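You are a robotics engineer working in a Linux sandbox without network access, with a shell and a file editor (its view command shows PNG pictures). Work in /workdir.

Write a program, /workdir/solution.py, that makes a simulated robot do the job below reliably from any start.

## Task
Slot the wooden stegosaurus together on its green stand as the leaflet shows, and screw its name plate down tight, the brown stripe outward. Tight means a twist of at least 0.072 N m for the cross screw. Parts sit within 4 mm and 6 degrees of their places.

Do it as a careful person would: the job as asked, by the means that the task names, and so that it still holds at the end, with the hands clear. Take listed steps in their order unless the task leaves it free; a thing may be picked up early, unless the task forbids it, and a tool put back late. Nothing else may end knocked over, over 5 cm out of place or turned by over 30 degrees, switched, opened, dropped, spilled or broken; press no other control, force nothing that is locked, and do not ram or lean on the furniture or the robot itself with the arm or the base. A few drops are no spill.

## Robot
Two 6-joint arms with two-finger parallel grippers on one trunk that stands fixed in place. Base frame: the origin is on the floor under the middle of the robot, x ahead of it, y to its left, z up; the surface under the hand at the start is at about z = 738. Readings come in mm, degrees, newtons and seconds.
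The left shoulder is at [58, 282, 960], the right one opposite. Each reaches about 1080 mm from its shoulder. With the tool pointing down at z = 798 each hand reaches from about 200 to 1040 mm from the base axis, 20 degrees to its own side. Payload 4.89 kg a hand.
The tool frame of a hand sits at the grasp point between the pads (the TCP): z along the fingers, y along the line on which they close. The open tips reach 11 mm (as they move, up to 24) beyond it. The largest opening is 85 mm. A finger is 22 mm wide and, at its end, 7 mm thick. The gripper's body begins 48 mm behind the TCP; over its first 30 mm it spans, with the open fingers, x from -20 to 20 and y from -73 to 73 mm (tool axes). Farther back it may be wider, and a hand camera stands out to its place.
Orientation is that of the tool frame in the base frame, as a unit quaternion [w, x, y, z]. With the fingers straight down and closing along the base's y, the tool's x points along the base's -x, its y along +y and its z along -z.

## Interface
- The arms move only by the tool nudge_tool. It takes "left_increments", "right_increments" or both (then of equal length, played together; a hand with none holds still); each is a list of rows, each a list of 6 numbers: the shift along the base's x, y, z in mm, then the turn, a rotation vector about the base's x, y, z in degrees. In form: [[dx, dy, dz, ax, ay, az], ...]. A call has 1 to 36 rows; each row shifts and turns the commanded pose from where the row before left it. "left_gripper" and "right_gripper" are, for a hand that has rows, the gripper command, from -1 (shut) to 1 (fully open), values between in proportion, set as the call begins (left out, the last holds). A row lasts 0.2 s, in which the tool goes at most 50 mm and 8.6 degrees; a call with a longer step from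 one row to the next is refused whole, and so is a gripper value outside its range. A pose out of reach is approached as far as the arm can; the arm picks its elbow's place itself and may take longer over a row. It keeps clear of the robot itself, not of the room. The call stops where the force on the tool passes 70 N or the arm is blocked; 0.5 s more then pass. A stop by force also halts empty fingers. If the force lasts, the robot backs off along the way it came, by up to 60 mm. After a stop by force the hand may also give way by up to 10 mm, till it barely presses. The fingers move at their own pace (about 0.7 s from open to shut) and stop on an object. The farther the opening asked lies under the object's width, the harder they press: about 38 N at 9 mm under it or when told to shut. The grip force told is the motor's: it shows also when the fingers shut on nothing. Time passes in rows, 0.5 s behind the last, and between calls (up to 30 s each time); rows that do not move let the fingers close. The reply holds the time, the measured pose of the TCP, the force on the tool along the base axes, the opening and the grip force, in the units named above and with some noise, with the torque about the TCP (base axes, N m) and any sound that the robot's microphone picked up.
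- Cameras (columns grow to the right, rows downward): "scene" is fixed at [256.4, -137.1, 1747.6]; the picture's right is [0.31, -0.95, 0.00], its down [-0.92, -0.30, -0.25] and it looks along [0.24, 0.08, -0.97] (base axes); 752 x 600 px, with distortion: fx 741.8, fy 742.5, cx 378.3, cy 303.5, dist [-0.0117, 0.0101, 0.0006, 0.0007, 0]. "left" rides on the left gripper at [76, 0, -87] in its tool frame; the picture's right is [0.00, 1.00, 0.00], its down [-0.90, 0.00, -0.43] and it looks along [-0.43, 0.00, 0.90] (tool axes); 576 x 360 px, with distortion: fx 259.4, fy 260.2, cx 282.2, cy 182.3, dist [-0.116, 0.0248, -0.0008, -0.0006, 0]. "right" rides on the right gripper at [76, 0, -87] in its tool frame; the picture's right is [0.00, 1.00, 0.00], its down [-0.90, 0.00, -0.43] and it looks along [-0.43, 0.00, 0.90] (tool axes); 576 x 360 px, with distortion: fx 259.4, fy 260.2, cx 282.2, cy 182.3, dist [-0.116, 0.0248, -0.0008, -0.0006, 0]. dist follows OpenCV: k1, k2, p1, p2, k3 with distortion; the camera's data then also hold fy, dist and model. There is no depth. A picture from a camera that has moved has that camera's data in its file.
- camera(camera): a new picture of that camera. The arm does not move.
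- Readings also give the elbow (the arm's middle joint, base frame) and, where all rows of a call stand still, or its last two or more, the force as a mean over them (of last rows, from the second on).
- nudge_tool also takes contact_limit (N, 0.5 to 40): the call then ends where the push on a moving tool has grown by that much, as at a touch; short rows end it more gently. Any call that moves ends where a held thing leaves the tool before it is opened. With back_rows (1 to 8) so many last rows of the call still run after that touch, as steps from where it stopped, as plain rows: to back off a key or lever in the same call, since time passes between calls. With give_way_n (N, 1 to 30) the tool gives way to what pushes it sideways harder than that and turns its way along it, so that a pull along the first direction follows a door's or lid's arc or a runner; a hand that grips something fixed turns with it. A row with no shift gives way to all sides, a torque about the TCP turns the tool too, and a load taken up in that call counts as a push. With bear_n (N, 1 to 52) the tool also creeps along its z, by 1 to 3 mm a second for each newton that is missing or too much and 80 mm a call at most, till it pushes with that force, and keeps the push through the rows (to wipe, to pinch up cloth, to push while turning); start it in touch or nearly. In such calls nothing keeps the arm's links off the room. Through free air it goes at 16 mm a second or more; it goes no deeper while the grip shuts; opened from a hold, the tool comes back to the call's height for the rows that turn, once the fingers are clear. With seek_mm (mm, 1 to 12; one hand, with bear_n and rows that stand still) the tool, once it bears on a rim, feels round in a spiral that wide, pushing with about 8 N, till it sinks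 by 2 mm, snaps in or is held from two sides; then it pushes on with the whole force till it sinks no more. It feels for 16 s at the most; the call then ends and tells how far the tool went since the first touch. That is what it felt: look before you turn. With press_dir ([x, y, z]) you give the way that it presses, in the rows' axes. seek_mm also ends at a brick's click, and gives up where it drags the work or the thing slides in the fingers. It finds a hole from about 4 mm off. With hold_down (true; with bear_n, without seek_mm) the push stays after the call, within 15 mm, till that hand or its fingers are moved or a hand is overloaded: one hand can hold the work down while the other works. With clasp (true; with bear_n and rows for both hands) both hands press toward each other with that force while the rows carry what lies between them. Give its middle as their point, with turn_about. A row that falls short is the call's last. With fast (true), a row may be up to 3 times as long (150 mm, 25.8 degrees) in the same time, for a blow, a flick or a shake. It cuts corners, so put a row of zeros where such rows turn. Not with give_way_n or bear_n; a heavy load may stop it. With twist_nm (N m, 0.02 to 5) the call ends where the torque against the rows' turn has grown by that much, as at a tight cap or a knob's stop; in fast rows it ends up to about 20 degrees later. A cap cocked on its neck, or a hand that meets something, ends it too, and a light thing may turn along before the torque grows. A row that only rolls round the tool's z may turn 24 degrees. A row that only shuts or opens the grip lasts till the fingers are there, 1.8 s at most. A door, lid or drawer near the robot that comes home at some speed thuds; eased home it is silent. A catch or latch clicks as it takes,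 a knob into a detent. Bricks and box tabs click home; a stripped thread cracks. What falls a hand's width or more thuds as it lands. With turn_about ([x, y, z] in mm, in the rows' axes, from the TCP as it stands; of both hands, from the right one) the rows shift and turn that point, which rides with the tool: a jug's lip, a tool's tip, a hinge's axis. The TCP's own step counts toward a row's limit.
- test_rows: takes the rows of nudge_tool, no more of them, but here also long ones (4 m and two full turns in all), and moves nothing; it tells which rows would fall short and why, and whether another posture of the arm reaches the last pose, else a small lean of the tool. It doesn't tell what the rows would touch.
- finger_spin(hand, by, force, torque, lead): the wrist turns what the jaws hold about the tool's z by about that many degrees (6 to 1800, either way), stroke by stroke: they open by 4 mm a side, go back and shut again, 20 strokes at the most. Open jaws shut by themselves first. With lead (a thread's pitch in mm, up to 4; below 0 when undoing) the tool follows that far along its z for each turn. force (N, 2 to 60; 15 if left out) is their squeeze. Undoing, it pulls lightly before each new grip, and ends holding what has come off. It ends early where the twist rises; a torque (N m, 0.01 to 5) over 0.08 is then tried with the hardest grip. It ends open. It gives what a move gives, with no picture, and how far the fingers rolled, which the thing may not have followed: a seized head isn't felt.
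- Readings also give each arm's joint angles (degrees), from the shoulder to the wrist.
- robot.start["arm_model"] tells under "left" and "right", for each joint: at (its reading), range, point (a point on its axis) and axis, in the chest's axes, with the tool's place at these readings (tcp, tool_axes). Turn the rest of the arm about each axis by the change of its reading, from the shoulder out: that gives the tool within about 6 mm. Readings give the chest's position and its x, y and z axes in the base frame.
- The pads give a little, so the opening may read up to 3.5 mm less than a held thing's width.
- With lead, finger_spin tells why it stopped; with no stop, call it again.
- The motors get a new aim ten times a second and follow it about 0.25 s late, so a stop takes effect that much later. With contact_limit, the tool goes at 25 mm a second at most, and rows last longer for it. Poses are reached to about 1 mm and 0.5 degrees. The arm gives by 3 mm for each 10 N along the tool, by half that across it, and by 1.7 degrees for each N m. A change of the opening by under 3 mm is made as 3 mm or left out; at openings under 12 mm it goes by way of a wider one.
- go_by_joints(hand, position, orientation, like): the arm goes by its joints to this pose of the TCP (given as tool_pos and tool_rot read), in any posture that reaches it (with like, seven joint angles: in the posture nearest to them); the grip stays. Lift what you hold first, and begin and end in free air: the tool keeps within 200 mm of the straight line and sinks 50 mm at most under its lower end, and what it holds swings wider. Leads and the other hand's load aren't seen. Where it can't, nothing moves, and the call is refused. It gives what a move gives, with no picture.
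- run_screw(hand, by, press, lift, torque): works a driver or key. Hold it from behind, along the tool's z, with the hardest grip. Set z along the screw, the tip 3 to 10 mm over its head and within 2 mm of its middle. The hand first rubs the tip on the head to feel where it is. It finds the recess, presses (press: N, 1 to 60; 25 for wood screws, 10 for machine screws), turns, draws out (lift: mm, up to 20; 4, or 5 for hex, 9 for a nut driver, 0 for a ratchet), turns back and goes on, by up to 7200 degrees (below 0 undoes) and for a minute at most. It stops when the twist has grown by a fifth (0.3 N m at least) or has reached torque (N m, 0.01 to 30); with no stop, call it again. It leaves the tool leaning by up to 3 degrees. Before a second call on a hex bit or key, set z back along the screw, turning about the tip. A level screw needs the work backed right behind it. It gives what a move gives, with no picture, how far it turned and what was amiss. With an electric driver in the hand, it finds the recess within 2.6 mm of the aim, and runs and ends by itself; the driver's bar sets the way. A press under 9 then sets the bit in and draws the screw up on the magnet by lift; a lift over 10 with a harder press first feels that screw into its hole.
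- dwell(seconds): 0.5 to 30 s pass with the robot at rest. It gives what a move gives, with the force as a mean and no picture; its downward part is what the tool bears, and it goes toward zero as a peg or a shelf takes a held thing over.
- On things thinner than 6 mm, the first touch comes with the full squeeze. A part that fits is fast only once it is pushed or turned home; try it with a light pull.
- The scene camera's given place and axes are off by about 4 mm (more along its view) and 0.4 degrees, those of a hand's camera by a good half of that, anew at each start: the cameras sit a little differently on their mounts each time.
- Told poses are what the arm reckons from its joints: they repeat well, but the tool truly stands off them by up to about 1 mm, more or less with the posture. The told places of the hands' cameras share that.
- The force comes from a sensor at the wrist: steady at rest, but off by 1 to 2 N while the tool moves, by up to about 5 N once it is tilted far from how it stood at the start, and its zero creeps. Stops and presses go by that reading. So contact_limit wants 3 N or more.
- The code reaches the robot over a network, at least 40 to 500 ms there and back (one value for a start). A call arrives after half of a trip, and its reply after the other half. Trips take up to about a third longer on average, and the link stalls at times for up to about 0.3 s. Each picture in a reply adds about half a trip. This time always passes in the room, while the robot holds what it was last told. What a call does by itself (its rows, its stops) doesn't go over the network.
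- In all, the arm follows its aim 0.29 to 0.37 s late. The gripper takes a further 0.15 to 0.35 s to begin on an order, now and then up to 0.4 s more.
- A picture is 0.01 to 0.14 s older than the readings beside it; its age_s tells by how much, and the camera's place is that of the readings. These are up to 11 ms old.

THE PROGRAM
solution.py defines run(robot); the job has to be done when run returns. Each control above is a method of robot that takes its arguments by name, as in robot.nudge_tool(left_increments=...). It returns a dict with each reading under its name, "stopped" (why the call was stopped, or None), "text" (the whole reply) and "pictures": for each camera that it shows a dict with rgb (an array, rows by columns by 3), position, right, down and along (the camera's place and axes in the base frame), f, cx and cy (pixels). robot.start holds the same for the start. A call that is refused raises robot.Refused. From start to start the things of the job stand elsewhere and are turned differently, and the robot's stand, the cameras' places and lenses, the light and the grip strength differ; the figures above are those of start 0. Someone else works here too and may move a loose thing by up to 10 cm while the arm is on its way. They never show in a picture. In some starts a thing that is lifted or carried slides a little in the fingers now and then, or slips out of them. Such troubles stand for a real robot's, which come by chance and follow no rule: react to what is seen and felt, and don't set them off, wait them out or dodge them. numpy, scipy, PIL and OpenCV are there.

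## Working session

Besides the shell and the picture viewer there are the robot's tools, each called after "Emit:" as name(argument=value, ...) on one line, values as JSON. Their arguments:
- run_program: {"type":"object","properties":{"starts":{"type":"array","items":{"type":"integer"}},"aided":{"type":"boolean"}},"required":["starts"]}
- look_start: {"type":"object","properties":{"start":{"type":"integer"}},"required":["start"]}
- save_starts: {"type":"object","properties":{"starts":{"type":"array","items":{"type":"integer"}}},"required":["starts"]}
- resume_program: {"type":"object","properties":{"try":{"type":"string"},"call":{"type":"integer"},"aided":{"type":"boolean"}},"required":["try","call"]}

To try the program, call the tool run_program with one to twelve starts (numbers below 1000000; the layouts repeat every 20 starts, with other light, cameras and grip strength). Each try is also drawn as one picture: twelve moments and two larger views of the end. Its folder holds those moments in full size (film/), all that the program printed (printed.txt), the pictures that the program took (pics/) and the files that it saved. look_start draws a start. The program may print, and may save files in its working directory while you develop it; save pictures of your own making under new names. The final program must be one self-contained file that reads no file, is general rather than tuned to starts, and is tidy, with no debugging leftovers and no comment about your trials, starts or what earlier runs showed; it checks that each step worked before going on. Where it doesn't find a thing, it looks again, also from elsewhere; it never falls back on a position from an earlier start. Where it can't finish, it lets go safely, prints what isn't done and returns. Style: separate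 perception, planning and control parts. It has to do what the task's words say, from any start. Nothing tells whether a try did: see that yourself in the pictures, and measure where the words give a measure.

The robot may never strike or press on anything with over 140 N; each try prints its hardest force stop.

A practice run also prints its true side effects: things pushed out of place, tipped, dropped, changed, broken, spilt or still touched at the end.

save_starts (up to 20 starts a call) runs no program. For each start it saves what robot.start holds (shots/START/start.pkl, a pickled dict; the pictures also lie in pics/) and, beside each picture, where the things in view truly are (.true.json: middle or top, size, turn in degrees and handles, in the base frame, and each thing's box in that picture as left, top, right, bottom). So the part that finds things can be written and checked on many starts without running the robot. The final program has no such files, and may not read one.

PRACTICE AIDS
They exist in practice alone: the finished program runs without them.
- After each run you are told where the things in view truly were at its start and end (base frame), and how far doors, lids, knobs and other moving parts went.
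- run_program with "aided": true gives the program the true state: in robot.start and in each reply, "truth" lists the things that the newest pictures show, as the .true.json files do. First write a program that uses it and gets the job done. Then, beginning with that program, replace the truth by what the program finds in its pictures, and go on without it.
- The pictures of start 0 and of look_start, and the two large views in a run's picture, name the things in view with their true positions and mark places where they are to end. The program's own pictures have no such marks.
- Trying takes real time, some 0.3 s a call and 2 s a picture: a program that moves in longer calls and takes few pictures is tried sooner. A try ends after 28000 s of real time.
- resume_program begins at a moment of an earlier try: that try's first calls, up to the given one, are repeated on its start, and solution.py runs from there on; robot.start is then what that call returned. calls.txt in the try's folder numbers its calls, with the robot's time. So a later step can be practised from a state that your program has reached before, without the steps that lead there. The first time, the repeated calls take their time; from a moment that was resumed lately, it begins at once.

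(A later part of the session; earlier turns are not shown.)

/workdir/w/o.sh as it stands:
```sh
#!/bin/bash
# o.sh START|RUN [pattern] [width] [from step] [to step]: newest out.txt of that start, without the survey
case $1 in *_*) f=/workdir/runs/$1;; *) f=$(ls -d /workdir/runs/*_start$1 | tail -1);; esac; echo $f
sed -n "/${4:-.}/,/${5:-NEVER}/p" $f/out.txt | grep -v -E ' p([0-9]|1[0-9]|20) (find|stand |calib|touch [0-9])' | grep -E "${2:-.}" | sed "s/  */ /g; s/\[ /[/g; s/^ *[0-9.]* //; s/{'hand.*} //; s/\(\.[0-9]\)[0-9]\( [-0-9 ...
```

```bash
cd /workdir/w; grep TROUBLE ../runs/048*/out.txt | cut -c1-220; ./o.sh 91 . 170 "STEP fit orange" | head -120
```

```text
../runs/048_start83/out.txt: 218.3 c98 p31 TROUBLE the screw 1 isn't where it was
../runs/048_start83/out.txt: 285.0 c120 p38 TROUBLE the screw 1 isn't where it was
../runs/048_start86/out.txt: 483.8 c169 p44 TROUBLE the screw 2 isn't where it was
../runs/048_start86/out.txt:1054.9 c296 p74 TROUBLE the right arm didn't get there (stopped in row 3 (right hand): the held thing left the tool; the commanded pose is now the measured one)
../runs/048_start91/out.txt:1182.1 c377 p96 TROUBLE the orange rib isn't where it was
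../runs/048_start91/out.txt:1316.4 c451 p129 TROUBLE the orange rib wasn't found
../runs/048_start91/out.txt:1458.3 c524 p162 TROUBLE the orange rib wasn't found
../runs/048_start91/out.txt:1600.2 c597 p195 TROUBLE the orange rib wasn't found
../runs/048_start91/out.txt:1743.3 c670 p228 TROUBLE the orange rib wasn't found
../runs/048_start91/out.txt:1887.9 c743 p261 TROUBLE the orange rib wasn't found
/workdir/runs/048_start91
c367 p95 STEP fit orange rib
c367 p95 plan orange rib right [0.0 0.0 101.4 | 180.0 0.0 90.0] 0.00
c371 p96 hover orange rib 0.64 [585.0 -194.9 751.8 | 0.0 -0.1 166.3] [0.5 -0.1 -0.0 | 0.0 -0.1 -0.3]
c371 p96 TRUTH range rib [586 -195 802] y-13 t0 rel[244. 52. 37.]
c374 p96 grasp orange rib 4.8 5.00 [-0.3 0.9 0.5]
c377 p96 > nudge_tool {} ['stopped in row 5 (right hand): the held thing left the tool; the commanded pose is now the measured one']
c377 p96 TROUBLE the orange rib isn't where it was
c379 p96 STEP fit orange rib
c385 p99 find orange rib 0.16 [572.1 -247.5 751.6 | 0.0 0.0 166.2]
c385 p99 TRUTH range rib [570 -258 778] y-13 t122 rel[307. 37. 13.]
c407 p109 find orange rib 0.15 [560.8 -190.9 766.0 | 90.8 90.0 0.0]
c407 p109 TRUTH range rib [570 -258 778] y-13 t122 rel[307. 37. 13.]
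c429 p119 find orange rib 0.16 [571.6 -243.0 751.5 | 0.0 0.0 166.6]
c429 p119 TRUTH range rib [570 -258 778] y-13 t122 rel[307. 37. 13.]
c451 p129 find orange rib 0.23 [571.4 -245.5 751.6 | 0.0 0.0 166.5]
c451 p129 TRUTH range rib [570 -258 778] y-13 t122 rel[307. 37. 13.]
c451 p129 TROUBLE the orange rib wasn't found
c452 p129 STEP fit orange rib
c458 p132 find orange rib 0.17 [571.2 -247.2 751.5 | 0.0 0.0 167.8]
c458 p132 TRUTH range rib [570 -258 778] y-13 t122 rel[307. 37. 13.]
c480 p142 find orange rib 0.15 [560.7 -189.6 765.9 | 90.3 90.0 0.0]
c480 p142 TRUTH range rib [570 -258 778] y-13 t122 rel[307. 37. 13.]
c502 p152 find orange rib 0.16 [571.8 -245.4 751.6 | 0.0 0.0 164.7]
c502 p152 TRUTH range rib [570 -258 778] y-13 t122 rel[307. 37. 13.]
c524 p162 find orange rib 0.23 [571.4 -245.5 751.5 | 0.0 0.0 166.4]
c524 p162 TRUTH range rib [570 -258 778] y-13 t122 rel[307. 37. 13.]
c524 p162 TROUBLE the orange rib wasn't found
c525 p162 STEP fit orange rib
c531 p165 find orange rib 0.15 [572.8 -247.5 751.5 | 0.0 0.0 163.1]
c531 p165 TRUTH range rib [570 -258 778] y-13 t122 rel[307. 37. 13.]
c553 p175 find orange rib 0.14 [560.4 -190.6 766.0 | 90.2 90.0 0.0]
c553 p175 TRUTH range rib [570 -258 778] y-13 t122 rel[307. 37. 13.]
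c575 p185 find orange rib 0.15 [571.7 -243.8 751.5 | 0.0 0.0 165.5]
c575 p185 TRUTH range rib [570 -258 778] y-13 t122 rel[307. 37. 13.]
c597 p195 find orange rib 0.23 [571.4 -245.7 751.6 | 0.0 0.0 166.5]
c597 p195 TRUTH range rib [570 -258 778] y-13 t122 rel[307. 37. 13.]
c597 p195 TROUBLE the orange rib wasn't found
c598 p195 STEP fit orange rib
c604 p198 find orange rib 0.16 [571.4 -247.1 751.5 | 0.0 0.0 167.2]
c604 p198 TRUTH range rib [570 -258 778] y-13 t122 rel[307. 37. 13.]
c626 p208 find orange rib 0.16 [560.2 -194.5 766.0 | 90.6 90.0 0.0]
c626 p208 TRUTH range rib [570 -258 778] y-13 t122 rel[307. 37. 13.]
c648 p218 find orange rib 0.16 [572.0 -243.0 751.6 | 0.0 0.0 164.9]
c648 p218 TRUTH range rib [570 -258 778] y-13 t122 rel[307. 37. 13.]
c670 p228 find orange rib 0.23 [571.2 -245.7 751.5 | 0.0 0.0 166.3]
c670 p228 TRUTH range rib [570 -258 778] y-13 t122 rel[307. 37. 13.]
c670 p228 TROUBLE the orange rib wasn't found
c671 p228 STEP fit orange rib
c677 p231 find orange rib 0.16 [571.2 -247.1 751.5 | 0.0 0.0 167.7]
c677 p231 TRUTH range rib [570 -258 778] y-13 t122 rel[307. 37. 13.]
c699 p241 find orange rib 0.14 [556.2 -204.4 765.9 | 167.5 86.9 90.1]
c699 p241 TRUTH range rib [570 -258 778] y-13 t122 rel[307. 37. 13.]
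c721 p251 find orange rib 0.17 [571.8 -245.2 751.6 | 0.0 0.0 165.1]
c721 p251 TRUTH range rib [570 -258 778] y-13 t122 rel[307. 37. 13.]
c743 p261 find orange rib 0.22 [571.2 -245.4 751.5 | 0.0 0.0 166.4]
c743 p261 TRUTH range rib [570 -258 778] y-13 t122 rel[307. 37. 13.]
c743 p261 TROUBLE the orange rib wasn't found
c744 p261 cpu 235.61
```

```bash
cd /workdir/w; cat z.py | head -60; ls ../runs/048_start91 ../runs/048_start91/film; grep -n "" ../runs/048_start91/calls.log | sed -n 368,386p | cut -c1-260
```

```text
"""z.py "START:idx:name[:half]" ... : zooms round a logged body; plain and with overlay"""
from lib import *
import sys
def newest(s): return s if '_' in s else sorted(glob.glob('/workdir/runs/*_start'+s))[-1].split('/')[-1]
ims=[];Ls={}
for a in sys.argv[2:]:
    s,idx,n,*h=a.split(':');h=int(h[0]) if h else 36;k=360/(2*h);L=Ls.get(s) or Ls.setdefault(s,log(newest(s)))
    for i in eval('['+idx+']'):
        l=L[i];p=mkpic(l);T=shift(*eval(n)) if n[0].isdigit() else next(m['bodies'][n] for m in L[i:] if n in m['bodies']);nn='screw' if n[0].isdigit() else n;b=Body(nn,shape_of(nn),T);c=np.round(p.project(b.middle)).astype(int)
        im=np.pad(np.clip(p.rgb,0,255).astype(np.uint8),((400,400),(400,400),(0,0)))[c[1]-h+400:c[1]+h+400,c[0]-h+400:c[0]+h+400]
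        im=cv2.resize(im,(360,360),interpolation=cv2.INTER_CUBIC)
        for t in traces_of([b],[p],[b],1):
            for x,y in np.round((t.pixels-c+h+.5)*k-.5).astype(int):
                if 0<=x<359 and 0<=y<359: im[y:y+1+(h<50),x:x+1+(h<50)]=(255,0,255)
        cv2.putText(im,'%s:%d %s'%(s,i,l['h'][0]),(4,16),0,.55,(255,255,0),2);ims.append(im)
save('a',grid(ims,int(sys.argv[1])))
../runs/048_start91:
calls.log
calls.txt
film
film.png
log.pkl
out.txt
pics
printed.txt
solution.py
start.pkl

../runs/048_start91/film:
00_0s.png
01_41s.png
02_73s.png
03_141s.png
04_208s.png
05_313s.png
06_449s.png
07_821s.png
08_1133s.png
09_1474s.png
10_1636s.png
11_1900s.png
368:c533 nudge_tool left {'left_increments': [120.1, -430.3, -6.4, 0.0, 6.9, -0.0, 12]} [549.5, 48.7, 1080.8] [1.1, -0.7, -0.3] [0.1, 0.15, -0.03] 57.0 None None
369:c535 nudge_tool left {'left_increments': [-97.6, 92.2, -99.9, -0.1, 0.0, -1.4, 5]} [451.6, 141.3, 981.1] [0.3, -0.7, -0.5] [0.11, 0.04, -0.03] 57.0 None None
370:c537 nudge_tool left {'left_increments': [0.2, 200.0, -0.8, -0.3, -10.0, 0.0, 6]} [452.0, 341.7, 980.1] [0.2, -0.9, 0.0] [0.13, 0.02, -0.04] 57.0 None None
371:c539 nudge_tool left {'left_increments': [162.7, -4.2, -2.6, -0.1, -5.0, 0.0, 5]} [614.8, 337.3, 977.0] [-0.2, -1.1, -0.2] [0.16, -0.03, -0.01] 57.0 None None
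372:c541 nudge_tool left {'left_increments': [25.0, -200.8, 0.2, -0.0, -0.0, 0.0, 6]} [639.9, 135.9, 977.1] [-0.2, -0.6, 0.2] [0.1, -0.03, -0.02] 57.0 None None
373:c543 nudge_tool left {'left_increments': [-210.0, 343.1, 110.0, 0.1, 8.1, 1.5, 11]} [430.0, 478.6, 1086.8] [0.6, -1.2, -0.1] [0.17, 0.08, -0.02] 57.0 None None
374:c544 nudge_tool right {'right_increments': [119.6, 529.6, -6.4, -0.0, 6.9, -0.1, 14]} [549.7, 49.3, 1080.9] [1.1, 0.3, 0.6] [-0.04, 0.15, 0.0] 0.0 None None
375:c546 nudge_tool right {'right_increments': [-102.3, -87.6, -99.9, 0.1, 0.0, -1.5, 5]} [447.3, -38.0, 981.3] [1.0, 1.8, 1.0] [-0.25, 0.15, 0.04] 0.0 None None
376:c548 nudge_tool right {'right_increments': [-10.0, -199.8, -0.9, -0.3, -10.0, 0.0, 6]} [437.1, -238.3, 980.3] [0.3, 1.7, 1.1] [-0.24, 0.08, -0.03] 0.0 None None
377:c550 nudge_tool right {'right_increments': [162.7, -4.0, -2.7, -0.2, -5.0, 0.0, 5]} [600.3, -242.2, 977.4] [-0.4, 0.4, 0.0] [-0.06, -0.06, -0.03] 0.0 None None
378:c552 nudge_tool right {'right_increments': [34.9, 199.3, 0.1, -0.0, -0.0, 0.0, 8]} [634.9, -42.8, 977.6] [1.0, 1.4, 0.4] [-0.18, 0.16, -0.03] 0.0 None None
379:c554 nudge_tool right {'right_increments': [-205.0, -437.1, 110.0, 0.1, 8.1, 1.5, 16]} [429.8, -479.8, 1087.4] [1.2, 1.5, -0.3] [-0.22, 0.21, 0.0] 0.0 None None
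380:c555 nudge_tool left {'left_increments': [163.5, -396.5, 2.3, -9.3, 1.2, -0.8, 12]} [594.2, 82.7, 1089.3] [0.4, -1.5, -1.8] [0.17, 0.06, -0.04] 57.0 None None
381:c557 nudge_tool left {'left_increments': [-130.9, 59.9, -109.3, 7.4, 5.3, -42.7, 7]} [462.9, 143.1, 979.8] [0.4, -0.9, -0.7] [0.13, 0.08, -0.03] 57.0 None None
382:c559 nudge_tool left {'left_increments': [3.4, 219.8, 0.3, -7.1, -11.0, -28.0, 7]} [466.0, 362.5, 980.1] [0.6, -1.9, -0.6] [0.27, 0.08, -0.02] 57.0 None None
383:c561 nudge_tool left {'left_increments': [174.5, 11.9, -2.6, -4.7, -1.6, 0.0, 6]} [641.2, 374.5, 977.8] [-0.3, -1.3, -0.9] [0.17, -0.06, 0.0] 57.0 None None
384:c563 nudge_tool left {'left_increments': [24.8, -200.7, -0.0, -0.1, -0.0, 0.1, 6]} [666.4, 173.8, 977.7] [0.0, -0.9, -0.9] [0.11, -0.01, -0.02] 57.0 None None
385:c565 nudge_tool left {'left_increments': [-235.8, 305.6, 109.8, 5.1, 6.8, 71.2, 11]} [429.9, 479.6, 1087.7] [0.4, -0.8, -0.2] [0.13, 0.05, -0.03] 57.0 None None
386:c566 nudge_tool right {'right_increments': [163.0, 563.4, 1.9, -9.3, 1.2, -0.8, 15]} [592.0, 83.0, 1088.9] [0.7, 0.9, 0.6] [-0.1, 0.13, -0.01] 0.0 None None
```

```bash
cd /workdir/w; cat src/00_head.py src/10_geom.py src/20_shapes.py
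```

```text
"""Builds the wooden stegosaurus on its stand and screws its name plate down.

Parts of this file, in order: geometry, shapes, perception, planning, control, the job.
Lengths are in mm, angles in degrees and poses are 4 x 4 matrices in the base frame.
"""
import contextlib
import copy
import dataclasses
import functools
import itertools

import cv2
import numpy as np
from scipy.spatial.distance import cdist
from scipy.spatial.transform import Rotation


# ======================================================================================
# Geometry
# ======================================================================================

UP = np.array([0.0, 0.0, 1.0])


def shift(x=0.0, y=0.0, z=0.0):
    pose = np.eye(4)
    pose[:3, 3] = x, y, z
    return pose


def turn(x=0.0, y=0.0, z=0.0):
    """The turn by a rotation vector."""
    pose = np.eye(4)
    pose[:3, :3] = cv2.Rodrigues(np.radians(np.array([x, y, z], float)))[0]
    return pose


def about(point, motion):
    """A motion carried out about a point instead of about the origin."""
    return shift(*point) @ motion @ shift(*np.negative(point))


def inverse(pose):
    result = np.eye(4)
    result[:3, :3] = pose[:3, :3].T
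    result[:3, 3] = -pose[:3, :3].T @ pose[:3, 3]
    return result


def apply(pose, points):
    return np.asarray(points, float) @ pose[:3, :3].T + pose[:3, 3]


def norm(vectors):
    return np.linalg.norm(vectors, axis=-1)


def unit(vectors):
    vectors = np.asarray(vectors, float)
    return vectors / np.maximum(norm(vectors), 1e-9)[..., None]


def frame(origin, z, y):
    """The pose at origin with this z axis and a y axis as near to y as may be."""
    pose = shift(*origin)
    z = unit(z)
    x = unit(np.cross(y, z))
    pose[:3, :3] = np.c_[x, np.cross(z, x), z]
    return pose


def heading(degrees):
    return np.array([np.cos(np.radians(degrees)), np.sin(np.radians(degrees)), 0.0])


def spiral(spacing, count):
    """Places in a level plane, spread evenly from the origin outward."""
    return np.array([spacing * np.sqrt(i) * heading(137.5 * i) for i in range(count)])


def bearing(vector):
    return float(np.degrees(np.arctan2(vector[1], vector[0])))


def angle_between(a, b):
    return float(np.degrees(np.arccos(np.clip(unit(a) @ unit(b), -1, 1))))


def rotation_between(start, end):
    """The rotation vector, in base axes, that turns one pose into the other."""
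    return Rotation.from_matrix(end[:3, :3] @ start[:3, :3].T).as_rotvec(degrees=True)


def gap(a, b):
    """The distance and the angle between two poses."""
    return float(norm(a[:3, 3] - b[:3, 3])), float(norm(rotation_between(a, b)))


def is_near(a, b, distance, angle):
    return bool(np.all(np.less(gap(a, b), (distance, angle))))


def blend(start, end, share):
    pose = turn(*rotation_between(start, end) * share) @ start
    pose[:3, 3] = start[:3, 3] + share * (end[:3, 3] - start[:3, 3])
    return pose


def raised(pose, height):
    return shift(z=height) @ pose


def pointing_down(position, yaw=0.0, pitch=0.0):
    """A tool pose; yaw is the way its camera faces, and pitch leans the fingers that way."""
    return shift(*position) @ turn(z=yaw) @ turn(y=180 - pitch)


# ======================================================================================
# Shapes: what the kit's parts, their holders and the hands look like
# ======================================================================================

# In a white-balanced picture: least and most hue, least and most saturation, least brightness.
COLOURS = {
    "green": (86, 114, 0.25, 1.0, 30),
    "teal": (148, 186, 0.25, 1.0, 20),
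    "blue": (200, 237, 0.25, 1.0, 20),
    "purple": (248, 302, 0.25, 1.0, 20),
    "red": (-7, 14, 0.50, 1.0, 30),
    "orange": (20, 32, 0.65, 1.0, 40),
    "yellow": (38, 56, 0.62, 1.0, 40),
    "ply": (30.5, 52, 0.30, 0.56, 40),
    "beech": (23.5, 31.5, 0.36, 0.60, 35),
    "cap": (15.5, 24.5, 0.48, 1.0, 50),
    "cream": (13, 55, 0.07, 0.24, 85),
    "white": (-40, 340, -1.0, 0.10, 175),
}
USUAL_TABLE = 738.0
BOARD = 5.0
NOTCH_WIDTH, NOTCH_DEPTH = 5.5, 12.0
ACROSS = frame([0, 0, 0], [1, 0, 0], UP)
ALONG = frame([0, 0, 0], [0, -1, 0], UP)


def rectangle(length, width, x=0.0, y=0.0, radius=0.0):
    corners = []
    for quarter, (sx, sy) in enumerate(((1, 1), (-1, 1), (-1, -1), (1, -1))):
        middle = np.array([x + sx * (length / 2 - radius), y + sy * (width / 2 - radius)])
        for angle in np.linspace(0, 90, 5 if radius else 1):
            corners.append(middle + radius * heading(90 * quarter + angle)[:2])
    return np.array(corners)


def circle(diameter, x=0.0, y=0.0, sides=16):
    return np.array([heading(360 * i / sides)[:2] * diameter / 2 + (x, y) for i in range(sides)])


def mirrored(half):
    return np.array(list(half) + [(-x, y) for x, y in half[::-1] if x], float)


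def counterclockwise(outline):
    outline = np.asarray(outline, float)
    return outline if cv2.contourArea(outline.astype(np.float32), True) > 0 else outline[::-1]


class Block:
    """A box, or what an outline with holes cuts out of it along its z axis."""

    CELL = 0.25

    def __init__(self, pose, low, high, outlines=None):
        self.pose, self.low, self.high = pose, np.array(low, float), np.array(high, float)
        self.middle, self.radius = apply(pose, (self.low + self.high) / 2), norm(self.high - self.low) / 2
        self.mask = None
        if outlines is not None:
            columns, rows = np.ceil((self.high - self.low)[:2] / self.CELL).astype(int) + 1
            mask = np.zeros((rows, columns), np.uint8)
            cv2.fillPoly(mask, [np.int32(np.round((o - self.low[:2]) / self.CELL)) for o in outlines], 1)
            self.mask = cv2.erode(mask, np.ones((3, 3), np.uint8), borderValue=0) > 0

    def moved(self, pose):
        return Block(pose @ self.pose, self.low, self.high)

    def covers(self, local):
        cells = np.round((local[..., :2] - self.low[:2]) / self.CELL).astype(int)
        cells = np.clip(cells, 0, np.array(self.mask.shape[::-1]) - 1)
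        return self.mask[cells[..., 1], cells[..., 0]]

    def hides(self, points, eye, margin=-0.2):
        """Which of the points it hides from the eye, when it is larger by the margin."""
        back = inverse(self.pose)
        starts = apply(back, points)
        rays = apply(back, eye) - starts
        rays[np.abs(rays) < 1e-9] = 1e-9
        a, b = (self.low - margin - starts) / rays, (self.high + margin - starts) / rays
        enter, leave = np.maximum(np.minimum(a, b).max(1), 0), np.minimum(np.maximum(a, b).min(1), 1)
        hit = enter < leave
        if self.mask is not None and hit.any():
            shares = enter[hit, None] + (leave - enter)[hit, None] * np.linspace(0.05, 1, 16)
            hit[hit] = self.covers(starts[hit, None] + shares[..., None] * rays[hit, None]).any(1)
        return hit

    def distance(self, points):
        local = apply(inverse(self.pose), points)
        beyond = np.maximum(self.low - local, local - self.high)
        return norm(np.maximum(beyond, 0)) + np.minimum(beyond.max(1), 0)

    def skin(self, spacing):
        """Points all over its surface."""
        ticks = [np.linspace(a, b, int(np.ceil((b - a) / spacing)) + 1) for a, b in zip(self.low, self.high)]
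        points = np.stack(np.meshgrid(*ticks), -1).reshape(-1, 3)
        points = points[((points == self.low) | (points == self.high)).any(1)]
        return apply(self.pose, points if self.mask is None else points[self.covers(points)])


class Shape:
    """A rigid thing: blocks that fill it, and samples along its edges to match with pictures."""

    def __init__(self, colour=None, spacing=2.5):
        self.colour, self.spacing = colour, spacing
        self.blocks, self._samples = [], []

    def edge(self, pose, start, end, left, right, sharp=True, tinted=True):
        """An edge between two faces with these normals; one that isn't sharp shows only in outline."""
        start, end = np.asarray(start, float), np.asarray(end, float)
        count = max(1, round(float(norm(end - start)) / self.spacing))
        axes = np.array([unit(end - start), left, right]) @ pose[:3, :3].T
        for i in range(count):
            point = apply(pose, start + (end - start) * (i + 0.5) / count)
            self._samples.append(np.r_[point, axes.ravel(), sharp, tinted])

    def prism(self, outline, bottom, top, pose=np.eye(4), holes=()):
        loops = [counterclockwise(outline)] + [counterclockwise(hole)[::-1] for hole in holes]
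        self.blocks.append(Block(pose, [*loops[0].min(0), bottom], [*loops[0].max(0), top], loops))
        for loop in loops:
            ahead = np.roll(loop, -1, 0)
            normals = unit(np.c_[(ahead - loop)[:, ::-1] * (1, -1), np.zeros(len(loop))])
            for a, b, normal, before in zip(loop, ahead, normals, np.roll(normals, 1, 0)):
                self.edge(pose, [*a, top], [*b, top], UP, normal)
                self.edge(pose, [*a, bottom], [*b, bottom], -UP, normal)
                if np.cross(before, normal)[2] > 0:
                    self.edge(pose, [*a, bottom], [*a, top], before, normal, before @ normal < 0.7)
        return self

    def turned(self, section, profile, tinted=lambda z: True):
        """A smooth body round the z axis: its section, scaled by each (z, scale) of the profile."""
        rings = np.array([np.c_[section * scale, np.full(len(section), z)] for z, scale in profile])
        ahead = np.roll(rings, -1, 1)
        sides = unit(np.cross(ahead[:-1] - rings[:-1], rings[1:] - rings[:-1]))
        faces = np.concatenate([np.broadcast_to(-UP, sides[:1].shape), sides, np.broadcast_to(UP, sides[:1].shape)])
        for i, j in np.ndindex(rings.shape[:2]):
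            z = profile[i][0]
            sharp = faces[i, j] @ faces[i + 1, j] < 0.5 or tinted(z - 0.1) != tinted(z + 0.1)
            self.edge(np.eye(4), rings[i, j], ahead[i, j], faces[i, j], faces[i + 1, j], sharp, tinted(z))
            if i < len(sides):
                self.edge(np.eye(4), rings[i, j], rings[i + 1, j], sides[i, j - 1], sides[i, j], False, tinted(z + 0.1))
        for (bottom, a), (top, b) in zip(profile, profile[1:]):
            if top > bottom + 0.5:
                inner = section * min(a, b)
                self.blocks.append(Block(np.eye(4), [*inner.min(0), bottom], [*inner.max(0), top], [inner]))
        return self

    def mark(self, outline, z, pose=np.eye(4)):
        """An outline that is drawn on a face, or the rim of a blind hole in it."""
        for a, b in zip(outline, np.roll(outline, -1, 0)):
            self.edge(pose, [*a, z], [*b, z], UP, UP)
        return self

    def done(self):
        samples = np.array(self._samples)
        self.points, self.tangents, self.left, self.right = np.split(samples[:, :12], 4, axis=1)
        self.sharp, self.tinted = samples[:, 12] > 0, samples[:, 13] > 0
        self.box = Block(np.eye(4), self.points.min(0), self.points.max(0))
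        self.middle = (self.box.low + self.box.high) / 2
        self.radius = float(norm(self.points - self.middle).max())
        self.faces = np.vstack([block.skin(max(2.0, self.radius / 12)) for block in self.blocks])
        cloud = np.vstack([self.points, self.faces])
        self.cloud = cloud[np.unique(np.round(cloud / 4), axis=0, return_index=True)[1]]
        return self


class Body:
    """A shape at a pose, and the body that it sits in, if any. Of a lost one, that is where it was last."""

    def __init__(self, name, shape, pose):
        self.name, self.shape, self.pose, self.base, self.lost = name, shape, pose, None, False

    @property
    def root(self):
        return self.base.root if self.base else self

    @property
    def middle(self):
        return apply(self.pose, self.shape.middle)

    @property
    def cloud(self):
        return apply(self.pose, self.shape.cloud)


def notch(mouth, depth):
    """One side of a notch, from its mouth to its end."""
    half = NOTCH_WIDTH / 2
    return [(half + 1.2, mouth), (half, mouth + np.sign(depth) * 2.5), (half, mouth + depth)]


def flat_part(colour, half_outline):
    return Shape(colour).prism(mirrored(half_outline), -BOARD / 2, BOARD / 2, ACROSS).done()


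def leg_shape(height):
    return flat_part("ply", [(0, height - 28), (8, height - 32), (13, 30), (13, 0), (27, 0), (27, 16), (24, 30),
                             (27, height - 24), (22, height - 7), (12, height), *notch(height, -NOTCH_DEPTH)])


def rib_shape(colour, half, arch, height):
    waist = arch + 23
    return flat_part(colour, [(3, height), (15, waist + 0.4 * (height - waist)), (9, waist), (0.58 * half, arch + 17),
                              (half - 3, arch + 3), (half, 0.55 * arch), (half, 0), (half - 9, 0),
                              (half - 12, 0.7 * arch), (7, arch), *notch(arch, NOTCH_DEPTH)])


BACK_LINE = {-121: 22.5, -110: 26, -90: 42, -64: 59, -32: 72.7, 0: 79, 32: 79.6, 64: 72.5, 96: 59.3, 130: 44.6, 162: 31}
BELLY_LINE = {-135: 0, -110: 2.5, -90: 8, -64: 15.6, -32: 27.5, 0: 33.5, 32: 34.5, 64: 32.4, 96: 25, 130: 16.6, 162: 22}
NECK_X, NECK_TOP, SOCKET_X, SOCKET_DEPTH = -128.0, 41.0, 11.5, 10.0


def backbone_shape():
    def notched(line, places, depth):
        outline = []
        for x, z in line.items():
            if x not in places:
                outline.append((x, z))
                continue
            for side in (-1, 1):
                rim = np.interp(x + side * 3.5, list(line), list(line.values()))
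                wall = notch(rim, z + depth - rim)[::-side]
                outline += [(x + side * offset, height) for offset, height in wall]
        return outline

    neck = [(NECK_X - 7, NECK_TOP - 1), (NECK_X - 6, NECK_TOP), (NECK_X + 6, NECK_TOP), (NECK_X + 7, NECK_TOP - 1)]
    back = notched(BACK_LINE, (-32, 0, 32, 96, 130), -NOTCH_DEPTH)
    belly = notched(BELLY_LINE, (-64, 64), NOTCH_DEPTH)
    return Shape("ply", 3.0).prism(neck + back + belly[::-1], -BOARD / 2, BOARD / 2, ALONG).done()


def head_shape():
    side = [(23, 2), (21, 0), (-21, 0), (-23, 3), (-23, 10), (-21, 12.5), (-4, 20), (8, 23), (20, 22), (23, 19)]
    shape = Shape("teal", 2.0).prism(side, -11, 11, ALONG)
    return shape.mark(circle(9, 6, 14), 11, ALONG).mark(circle(9, -6, 14), 11, turn(z=180) @ ALONG).done()


STAND_LENGTH, STAND_WIDTH, STAND_HEIGHT = 200.0, 122.0, 16.0
SLOT_X, SLOT_Y, SLOT_DEPTH = 64.0, 19.0, 12.0
HOLE_X, HOLE_Y, PLATE_HEIGHT, STRIPE_Y = 38.0, -43.0, 4.0, 7.75


def stand_shape():
    shape = Shape("green", 4.0).prism(rectangle(STAND_LENGTH, STAND_WIDTH, radius=13), -STAND_HEIGHT, 0)
    for side in (-1, 1):
        shape.mark(rectangle(5.5, 55, side * SLOT_X, SLOT_Y), 0).mark(circle(5.5, side * HOLE_X, HOLE_Y), 0)
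    return shape.done()


def plate_shape():
    """Of the thin plate, only the face that is turned to the camera shows clear edges."""
    shape, loops = Shape("cream"), [rectangle(96, 22), *[circle(5.5, x) for x in (-HOLE_X, HOLE_X)]]
    shape.blocks = Shape().prism(loops[0], 0, PLATE_HEIGHT, holes=loops[1:]).blocks
    for loop in loops:
        shape.mark(loop, PLATE_HEIGHT).mark(loop, 0, turn(x=180))
    return shape.mark(rectangle(92, 4, 0, -STRIPE_Y), PLATE_HEIGHT).done()


SCREW_LENGTH, SHANK_LENGTH, SHANK, SCREW_HEAD, THREAD_DEPTH, THREAD_PITCH = 16.0, 12.0, 4.0, 9.0, 5.0, 0.8
LYING_HEIGHT, DRIVER_LENGTH = 3.3, 96.0


def screw_shape():
    profile = [(0, 3.6), (0.7, 4.8), (SHANK_LENGTH, 4.8), (SHANK_LENGTH, SCREW_HEAD), (SCREW_LENGTH - 0.3, 8.7)]
    return Shape(None, 1.0).turned(circle(1), profile).done()


def with_blade(shape):
    return shape.turned(circle(1, sides=12), [(0, 1), (4, 5), (44.6, 5)], lambda z: False).done()


def driver_shape():
    section = circle(2, sides=24)
    section = section / (np.abs(section) ** 3.1).sum(1, keepdims=True) ** (1 / 3.1) * (0.492, 0.508)
    handle = [(44.8, 20.8), (46.8, 26), (55.6, 23.6), (61.6, 28.5), (67, 30.8), (78.6, 32.4), (87.5, 32.4), (92.3, 29), (95, 17),
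              (DRIVER_LENGTH, 8)]
    return with_blade(Shape("cap", 2.0).turned(section, handle, lambda z: z < 55.6 or z > 87.5))


RACK_PITCH, RACK_FLOOR, REST_FLOOR, PLATE_X, PLATE_SHELF = 46.0, 4.0, 12.0, -96.6, 20.0
DRIVER_X, DRIVER_FLOOR, DRIVER_RIM = 111.0, 3.0, 35.2
SPARE_HOLES = (8.3, 48.3)
RACKS = {"long rack": ("yellow rib", "red rib", "blue rib", "tall legs"), "short rack": ("orange rib", "tail spikes", "short legs")}
RACKED = {part: rack for rack, parts in RACKS.items() for part in parts}
HOLDERS = {**RACKED, "backbone": "backbone rest", "name plate": "fittings stand", "screwdriver": "fittings stand"}


def rack_shape(slots):
    return Shape("beech", 5.0).prism(rectangle(RACK_PITCH * slots - 16, 74, radius=5), 0, 14).done()


def rest_shape():
    shape = Shape("beech", 5.0).prism(rectangle(170, 50), 0, 6)
    return shape.prism(rectangle(12, 22, -SLOT_X), 6, 44).prism(rectangle(12, 22, SLOT_X), 6, 61).done()


def fittings_shape():
    shape = Shape("beech", 4.0).prism(rectangle(89, 46, -91.5), 0, 4).prism(rectangle(130, 46, 18.3, radius=4), 0, 12)
    for x, y in itertools.product((-121.6, -71.6), (-15.7, 15.7)):
        shape.prism(rectangle(8, 8, x, y), 4, 21)
    for x in SPARE_HOLES:
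        shape.mark(circle(5, x), 12)
    return shape.prism(rectangle(50, 50, DRIVER_X, radius=4), 0, DRIVER_RIM).mark(circle(7, DRIVER_X), DRIVER_RIM).done()


def leaflet_shape():
    return Shape("white", 12.0).prism(rectangle(420, 327, 0, 163.5), -2, 0, turn(x=54)).done()


SHAPES = {
    "stand": stand_shape(),
    "name plate": plate_shape(),
    "screw": screw_shape(),
    "screwdriver": driver_shape(),
    "short legs": leg_shape(84.0),
    "tall legs": leg_shape(100.8),
    "backbone": backbone_shape(),
    "red rib": rib_shape("red", 26, 30, 78),
    "orange rib": rib_shape("orange", 29, 40, 98),
    "yellow rib": rib_shape("yellow", 29, 35, 89),
    "blue rib": rib_shape("blue", 22, 18, 64),
    "tail spikes": flat_part("purple", [(0, 24), (6, 24.5), (22.5, 48), (27, 46), (15, 17), (14, 0), *notch(0, NOTCH_DEPTH)]),
    "head": head_shape(),
    **{name: rack_shape(len(parts)) for name, parts in RACKS.items()},
    "backbone rest": rest_shape(),
    "fittings stand": fittings_shape(),
    "leaflet": leaflet_shape(),
}


def shape_of(name):
    return SHAPES[name.rstrip(" 0123456789")]


FULL_OPENING, FINGER_WIDTH = 85.0, 22.0


def finger_reach(opening):
    """How far the finger tips stand beyond the TCP: they swing forward as they close."""
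    return float(np.sqrt(57.5 ** 2 - (opening / 2 - 5.6) ** 2) - 33.0)


def bar(start, end, width, depth):
    """A block from one point to another, that wide along x and that deep across."""
    start, end = np.asarray(start, float), np.asarray(end, float)
    pose = frame(start, end - start, np.cross(end - start, [1, 1e-3, 0]))
    return Block(pose, [-width / 2, -depth / 2, -depth / 2], [width / 2, depth / 2, norm(end - start) + depth / 2])


@functools.cache
def hand_blocks(opening):
    """The gripper in its tool frame: the two pads first, the camera last."""
    tip, inner = finger_reach(opening), opening / 2
    knuckle, heel = (0, inner + 7.6, tip - 44.5), (0, inner + 25.6, tip - 51)
    crank = (0, np.interp(opening, [0, 22, 50, 85], [54, 60, 64, 64]), np.interp(opening, [0, 85], [-62, -87]))
    finger = [Block(np.eye(4), [-11, inner, tip - 37.5], [11, inner + 7, tip]),
              Block(np.eye(4), [-8, inner + 7, tip - 42], [8, inner + 13, tip - 6]),
              bar(knuckle, heel, 28, 13), bar(knuckle, (0, 13.2, -77.5), 39, 13), bar(heel, crank, 28, 14)]
    blocks = [block.moved(side) for block in finger for side in (np.eye(4), turn(z=180))]
    return blocks + [Block(np.eye(4), [-19, -38, -102], [19, 38, -48]),
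                     Block(np.eye(4), [-10, -crank[1], -92], [10, crank[1], crank[2]]),
                     Block(np.eye(4), [-39, -39, -300], [39, 39, -100]),
                     Block(np.eye(4), [-59, -20, -122], [-25, 20, -78]),
                     Block(np.eye(4), [39, -15, -126], [99, 15, -82])]


def finger_tips(opening):
    shape, tip = Shape(None, 2.0), finger_reach(opening)
    for side in (1, -1):
        shape.prism(rectangle(FINGER_WIDTH, 5.1, 0, side * (opening / 2 + 3.75)), tip - 37.5, tip - 1)
    return shape.done()


@functools.cache
def hand_skin(opening):
    """Points all over the gripper but for its pads."""
    return np.vstack([block.skin(14) for block in hand_blocks(opening)[2:]])
```

```bash
cd /workdir/w; python z.py 4 "91:95,96,97,98,106,107,126,127:570,-240,778:110" ; grep -E "^c37[0-9] |^c38[0-2] " ../runs/048_start91/calls.log | cut -c1-300; cat ../runs/048_start91/printed.txt | tail
```

```text
c370 nudge_tool right {'right_increments': [-40.0, -193.7, 8.8, -38.2, -26.0, 67.0, 12]} [585.8, -195.0, 892.3] [0.1, 1.6, -0.3] [-0.23, 0.03, -0.03] 17.6 None None
c372 nudge_tool right {'right_increments': [-0.4, 0.2, -12.5, 0.0, 0.1, -0.4, 4], 'contact_limit': 4.0} [585.8, -194.7, 879.7] [0.2, 1.4, 0.7] [-0.21, 0.04, 0.0] 17.6 None None
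c373 nudge_tool right {'right_increments': [-0.2, -0.1, -27.1, 0.0, 0.1, -0.1, 11], 'contact_limit': 4.0} [585.8, -194.7, 852.3] [0.4, 0.5, -0.2] [-0.05, 0.06, -0.01] 17.6 None None
c374 nudge_tool right {'right_increments': [0.0, 0.0, 0.0, 0.0, 0.0, 0.0, 1], 'right_gripper': -1.0} [586.0, -194.7, 852.5] [-0.3, 0.9, 0.5] [-0.1, -0.05, -0.01] 4.8 None None
c375 nudge_tool right {'right_increments': [0.8, 0.2, 15.5, -0.1, 0.3, -0.1, 5]} [586.6, -194.6, 868.3] [-0.4, 0.1, -1.4] [-0.01, -0.06, -0.05] 4.8 None None
c376 nudge_tool right {'right_increments': [0.4, 0.1, 23.8, -0.1, 0.0, 0.0, 4]} [586.7, -194.8, 892.2] [0.9, -0.1, -0.7] [0.03, 0.13, -0.04] 4.8 None None
c377 nudge_tool right {'right_increments': [-30.0, 246.1, 98.6, -0.5, -0.6, -77.7, 14]} [581.6, -155.6, 991.0] [-0.1, 0.7, -0.4] [-0.06, -0.01, -0.03] 0.0 stopped in row 5 (right hand): the held thing left the tool; the commanded pose is now the measured one None
c378 nudge_tool left {'left_increments': [0.0, 0.0, 0.0, 0.0, 0.0, 0.0, 1], 'left_gripper': -0.27294117647058824} [430.7, 479.1, 1087.0] [0.3, -0.2, 0.8] [0.04, 0.03, -0.02] 30.7 None None
c379 nudge_tool right {'right_increments': [0.0, 0.0, 30.0, 0.0, 0.0, 0.0, 9], 'contact_limit': 15.0} [581.9, -155.6, 1021.3] [0.3, 0.9, -0.4] [-0.11, 0.05, -0.02] 0.0 None None
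c380 nudge_tool right {'right_increments': [-65.0, 61.9, -92.4, -1.3, 3.6, -4.6, 8]} [517.0, -93.3, 928.6] [0.2, 0.9, 0.9] [-0.12, 0.03, 0.0] 0.0 None None
c382 nudge_tool right {'right_increments': [124.9, 41.0, -21.9, -24.0, 11.2, 1.5, 5]} [641.0, -52.4, 906.6] [-0.5, -0.1, -0.2] [-0.02, -0.03, 0.0] 0.0 None None
Couldn't fit the orange rib: the orange rib wasn't found.
Not done: fit orange rib
```

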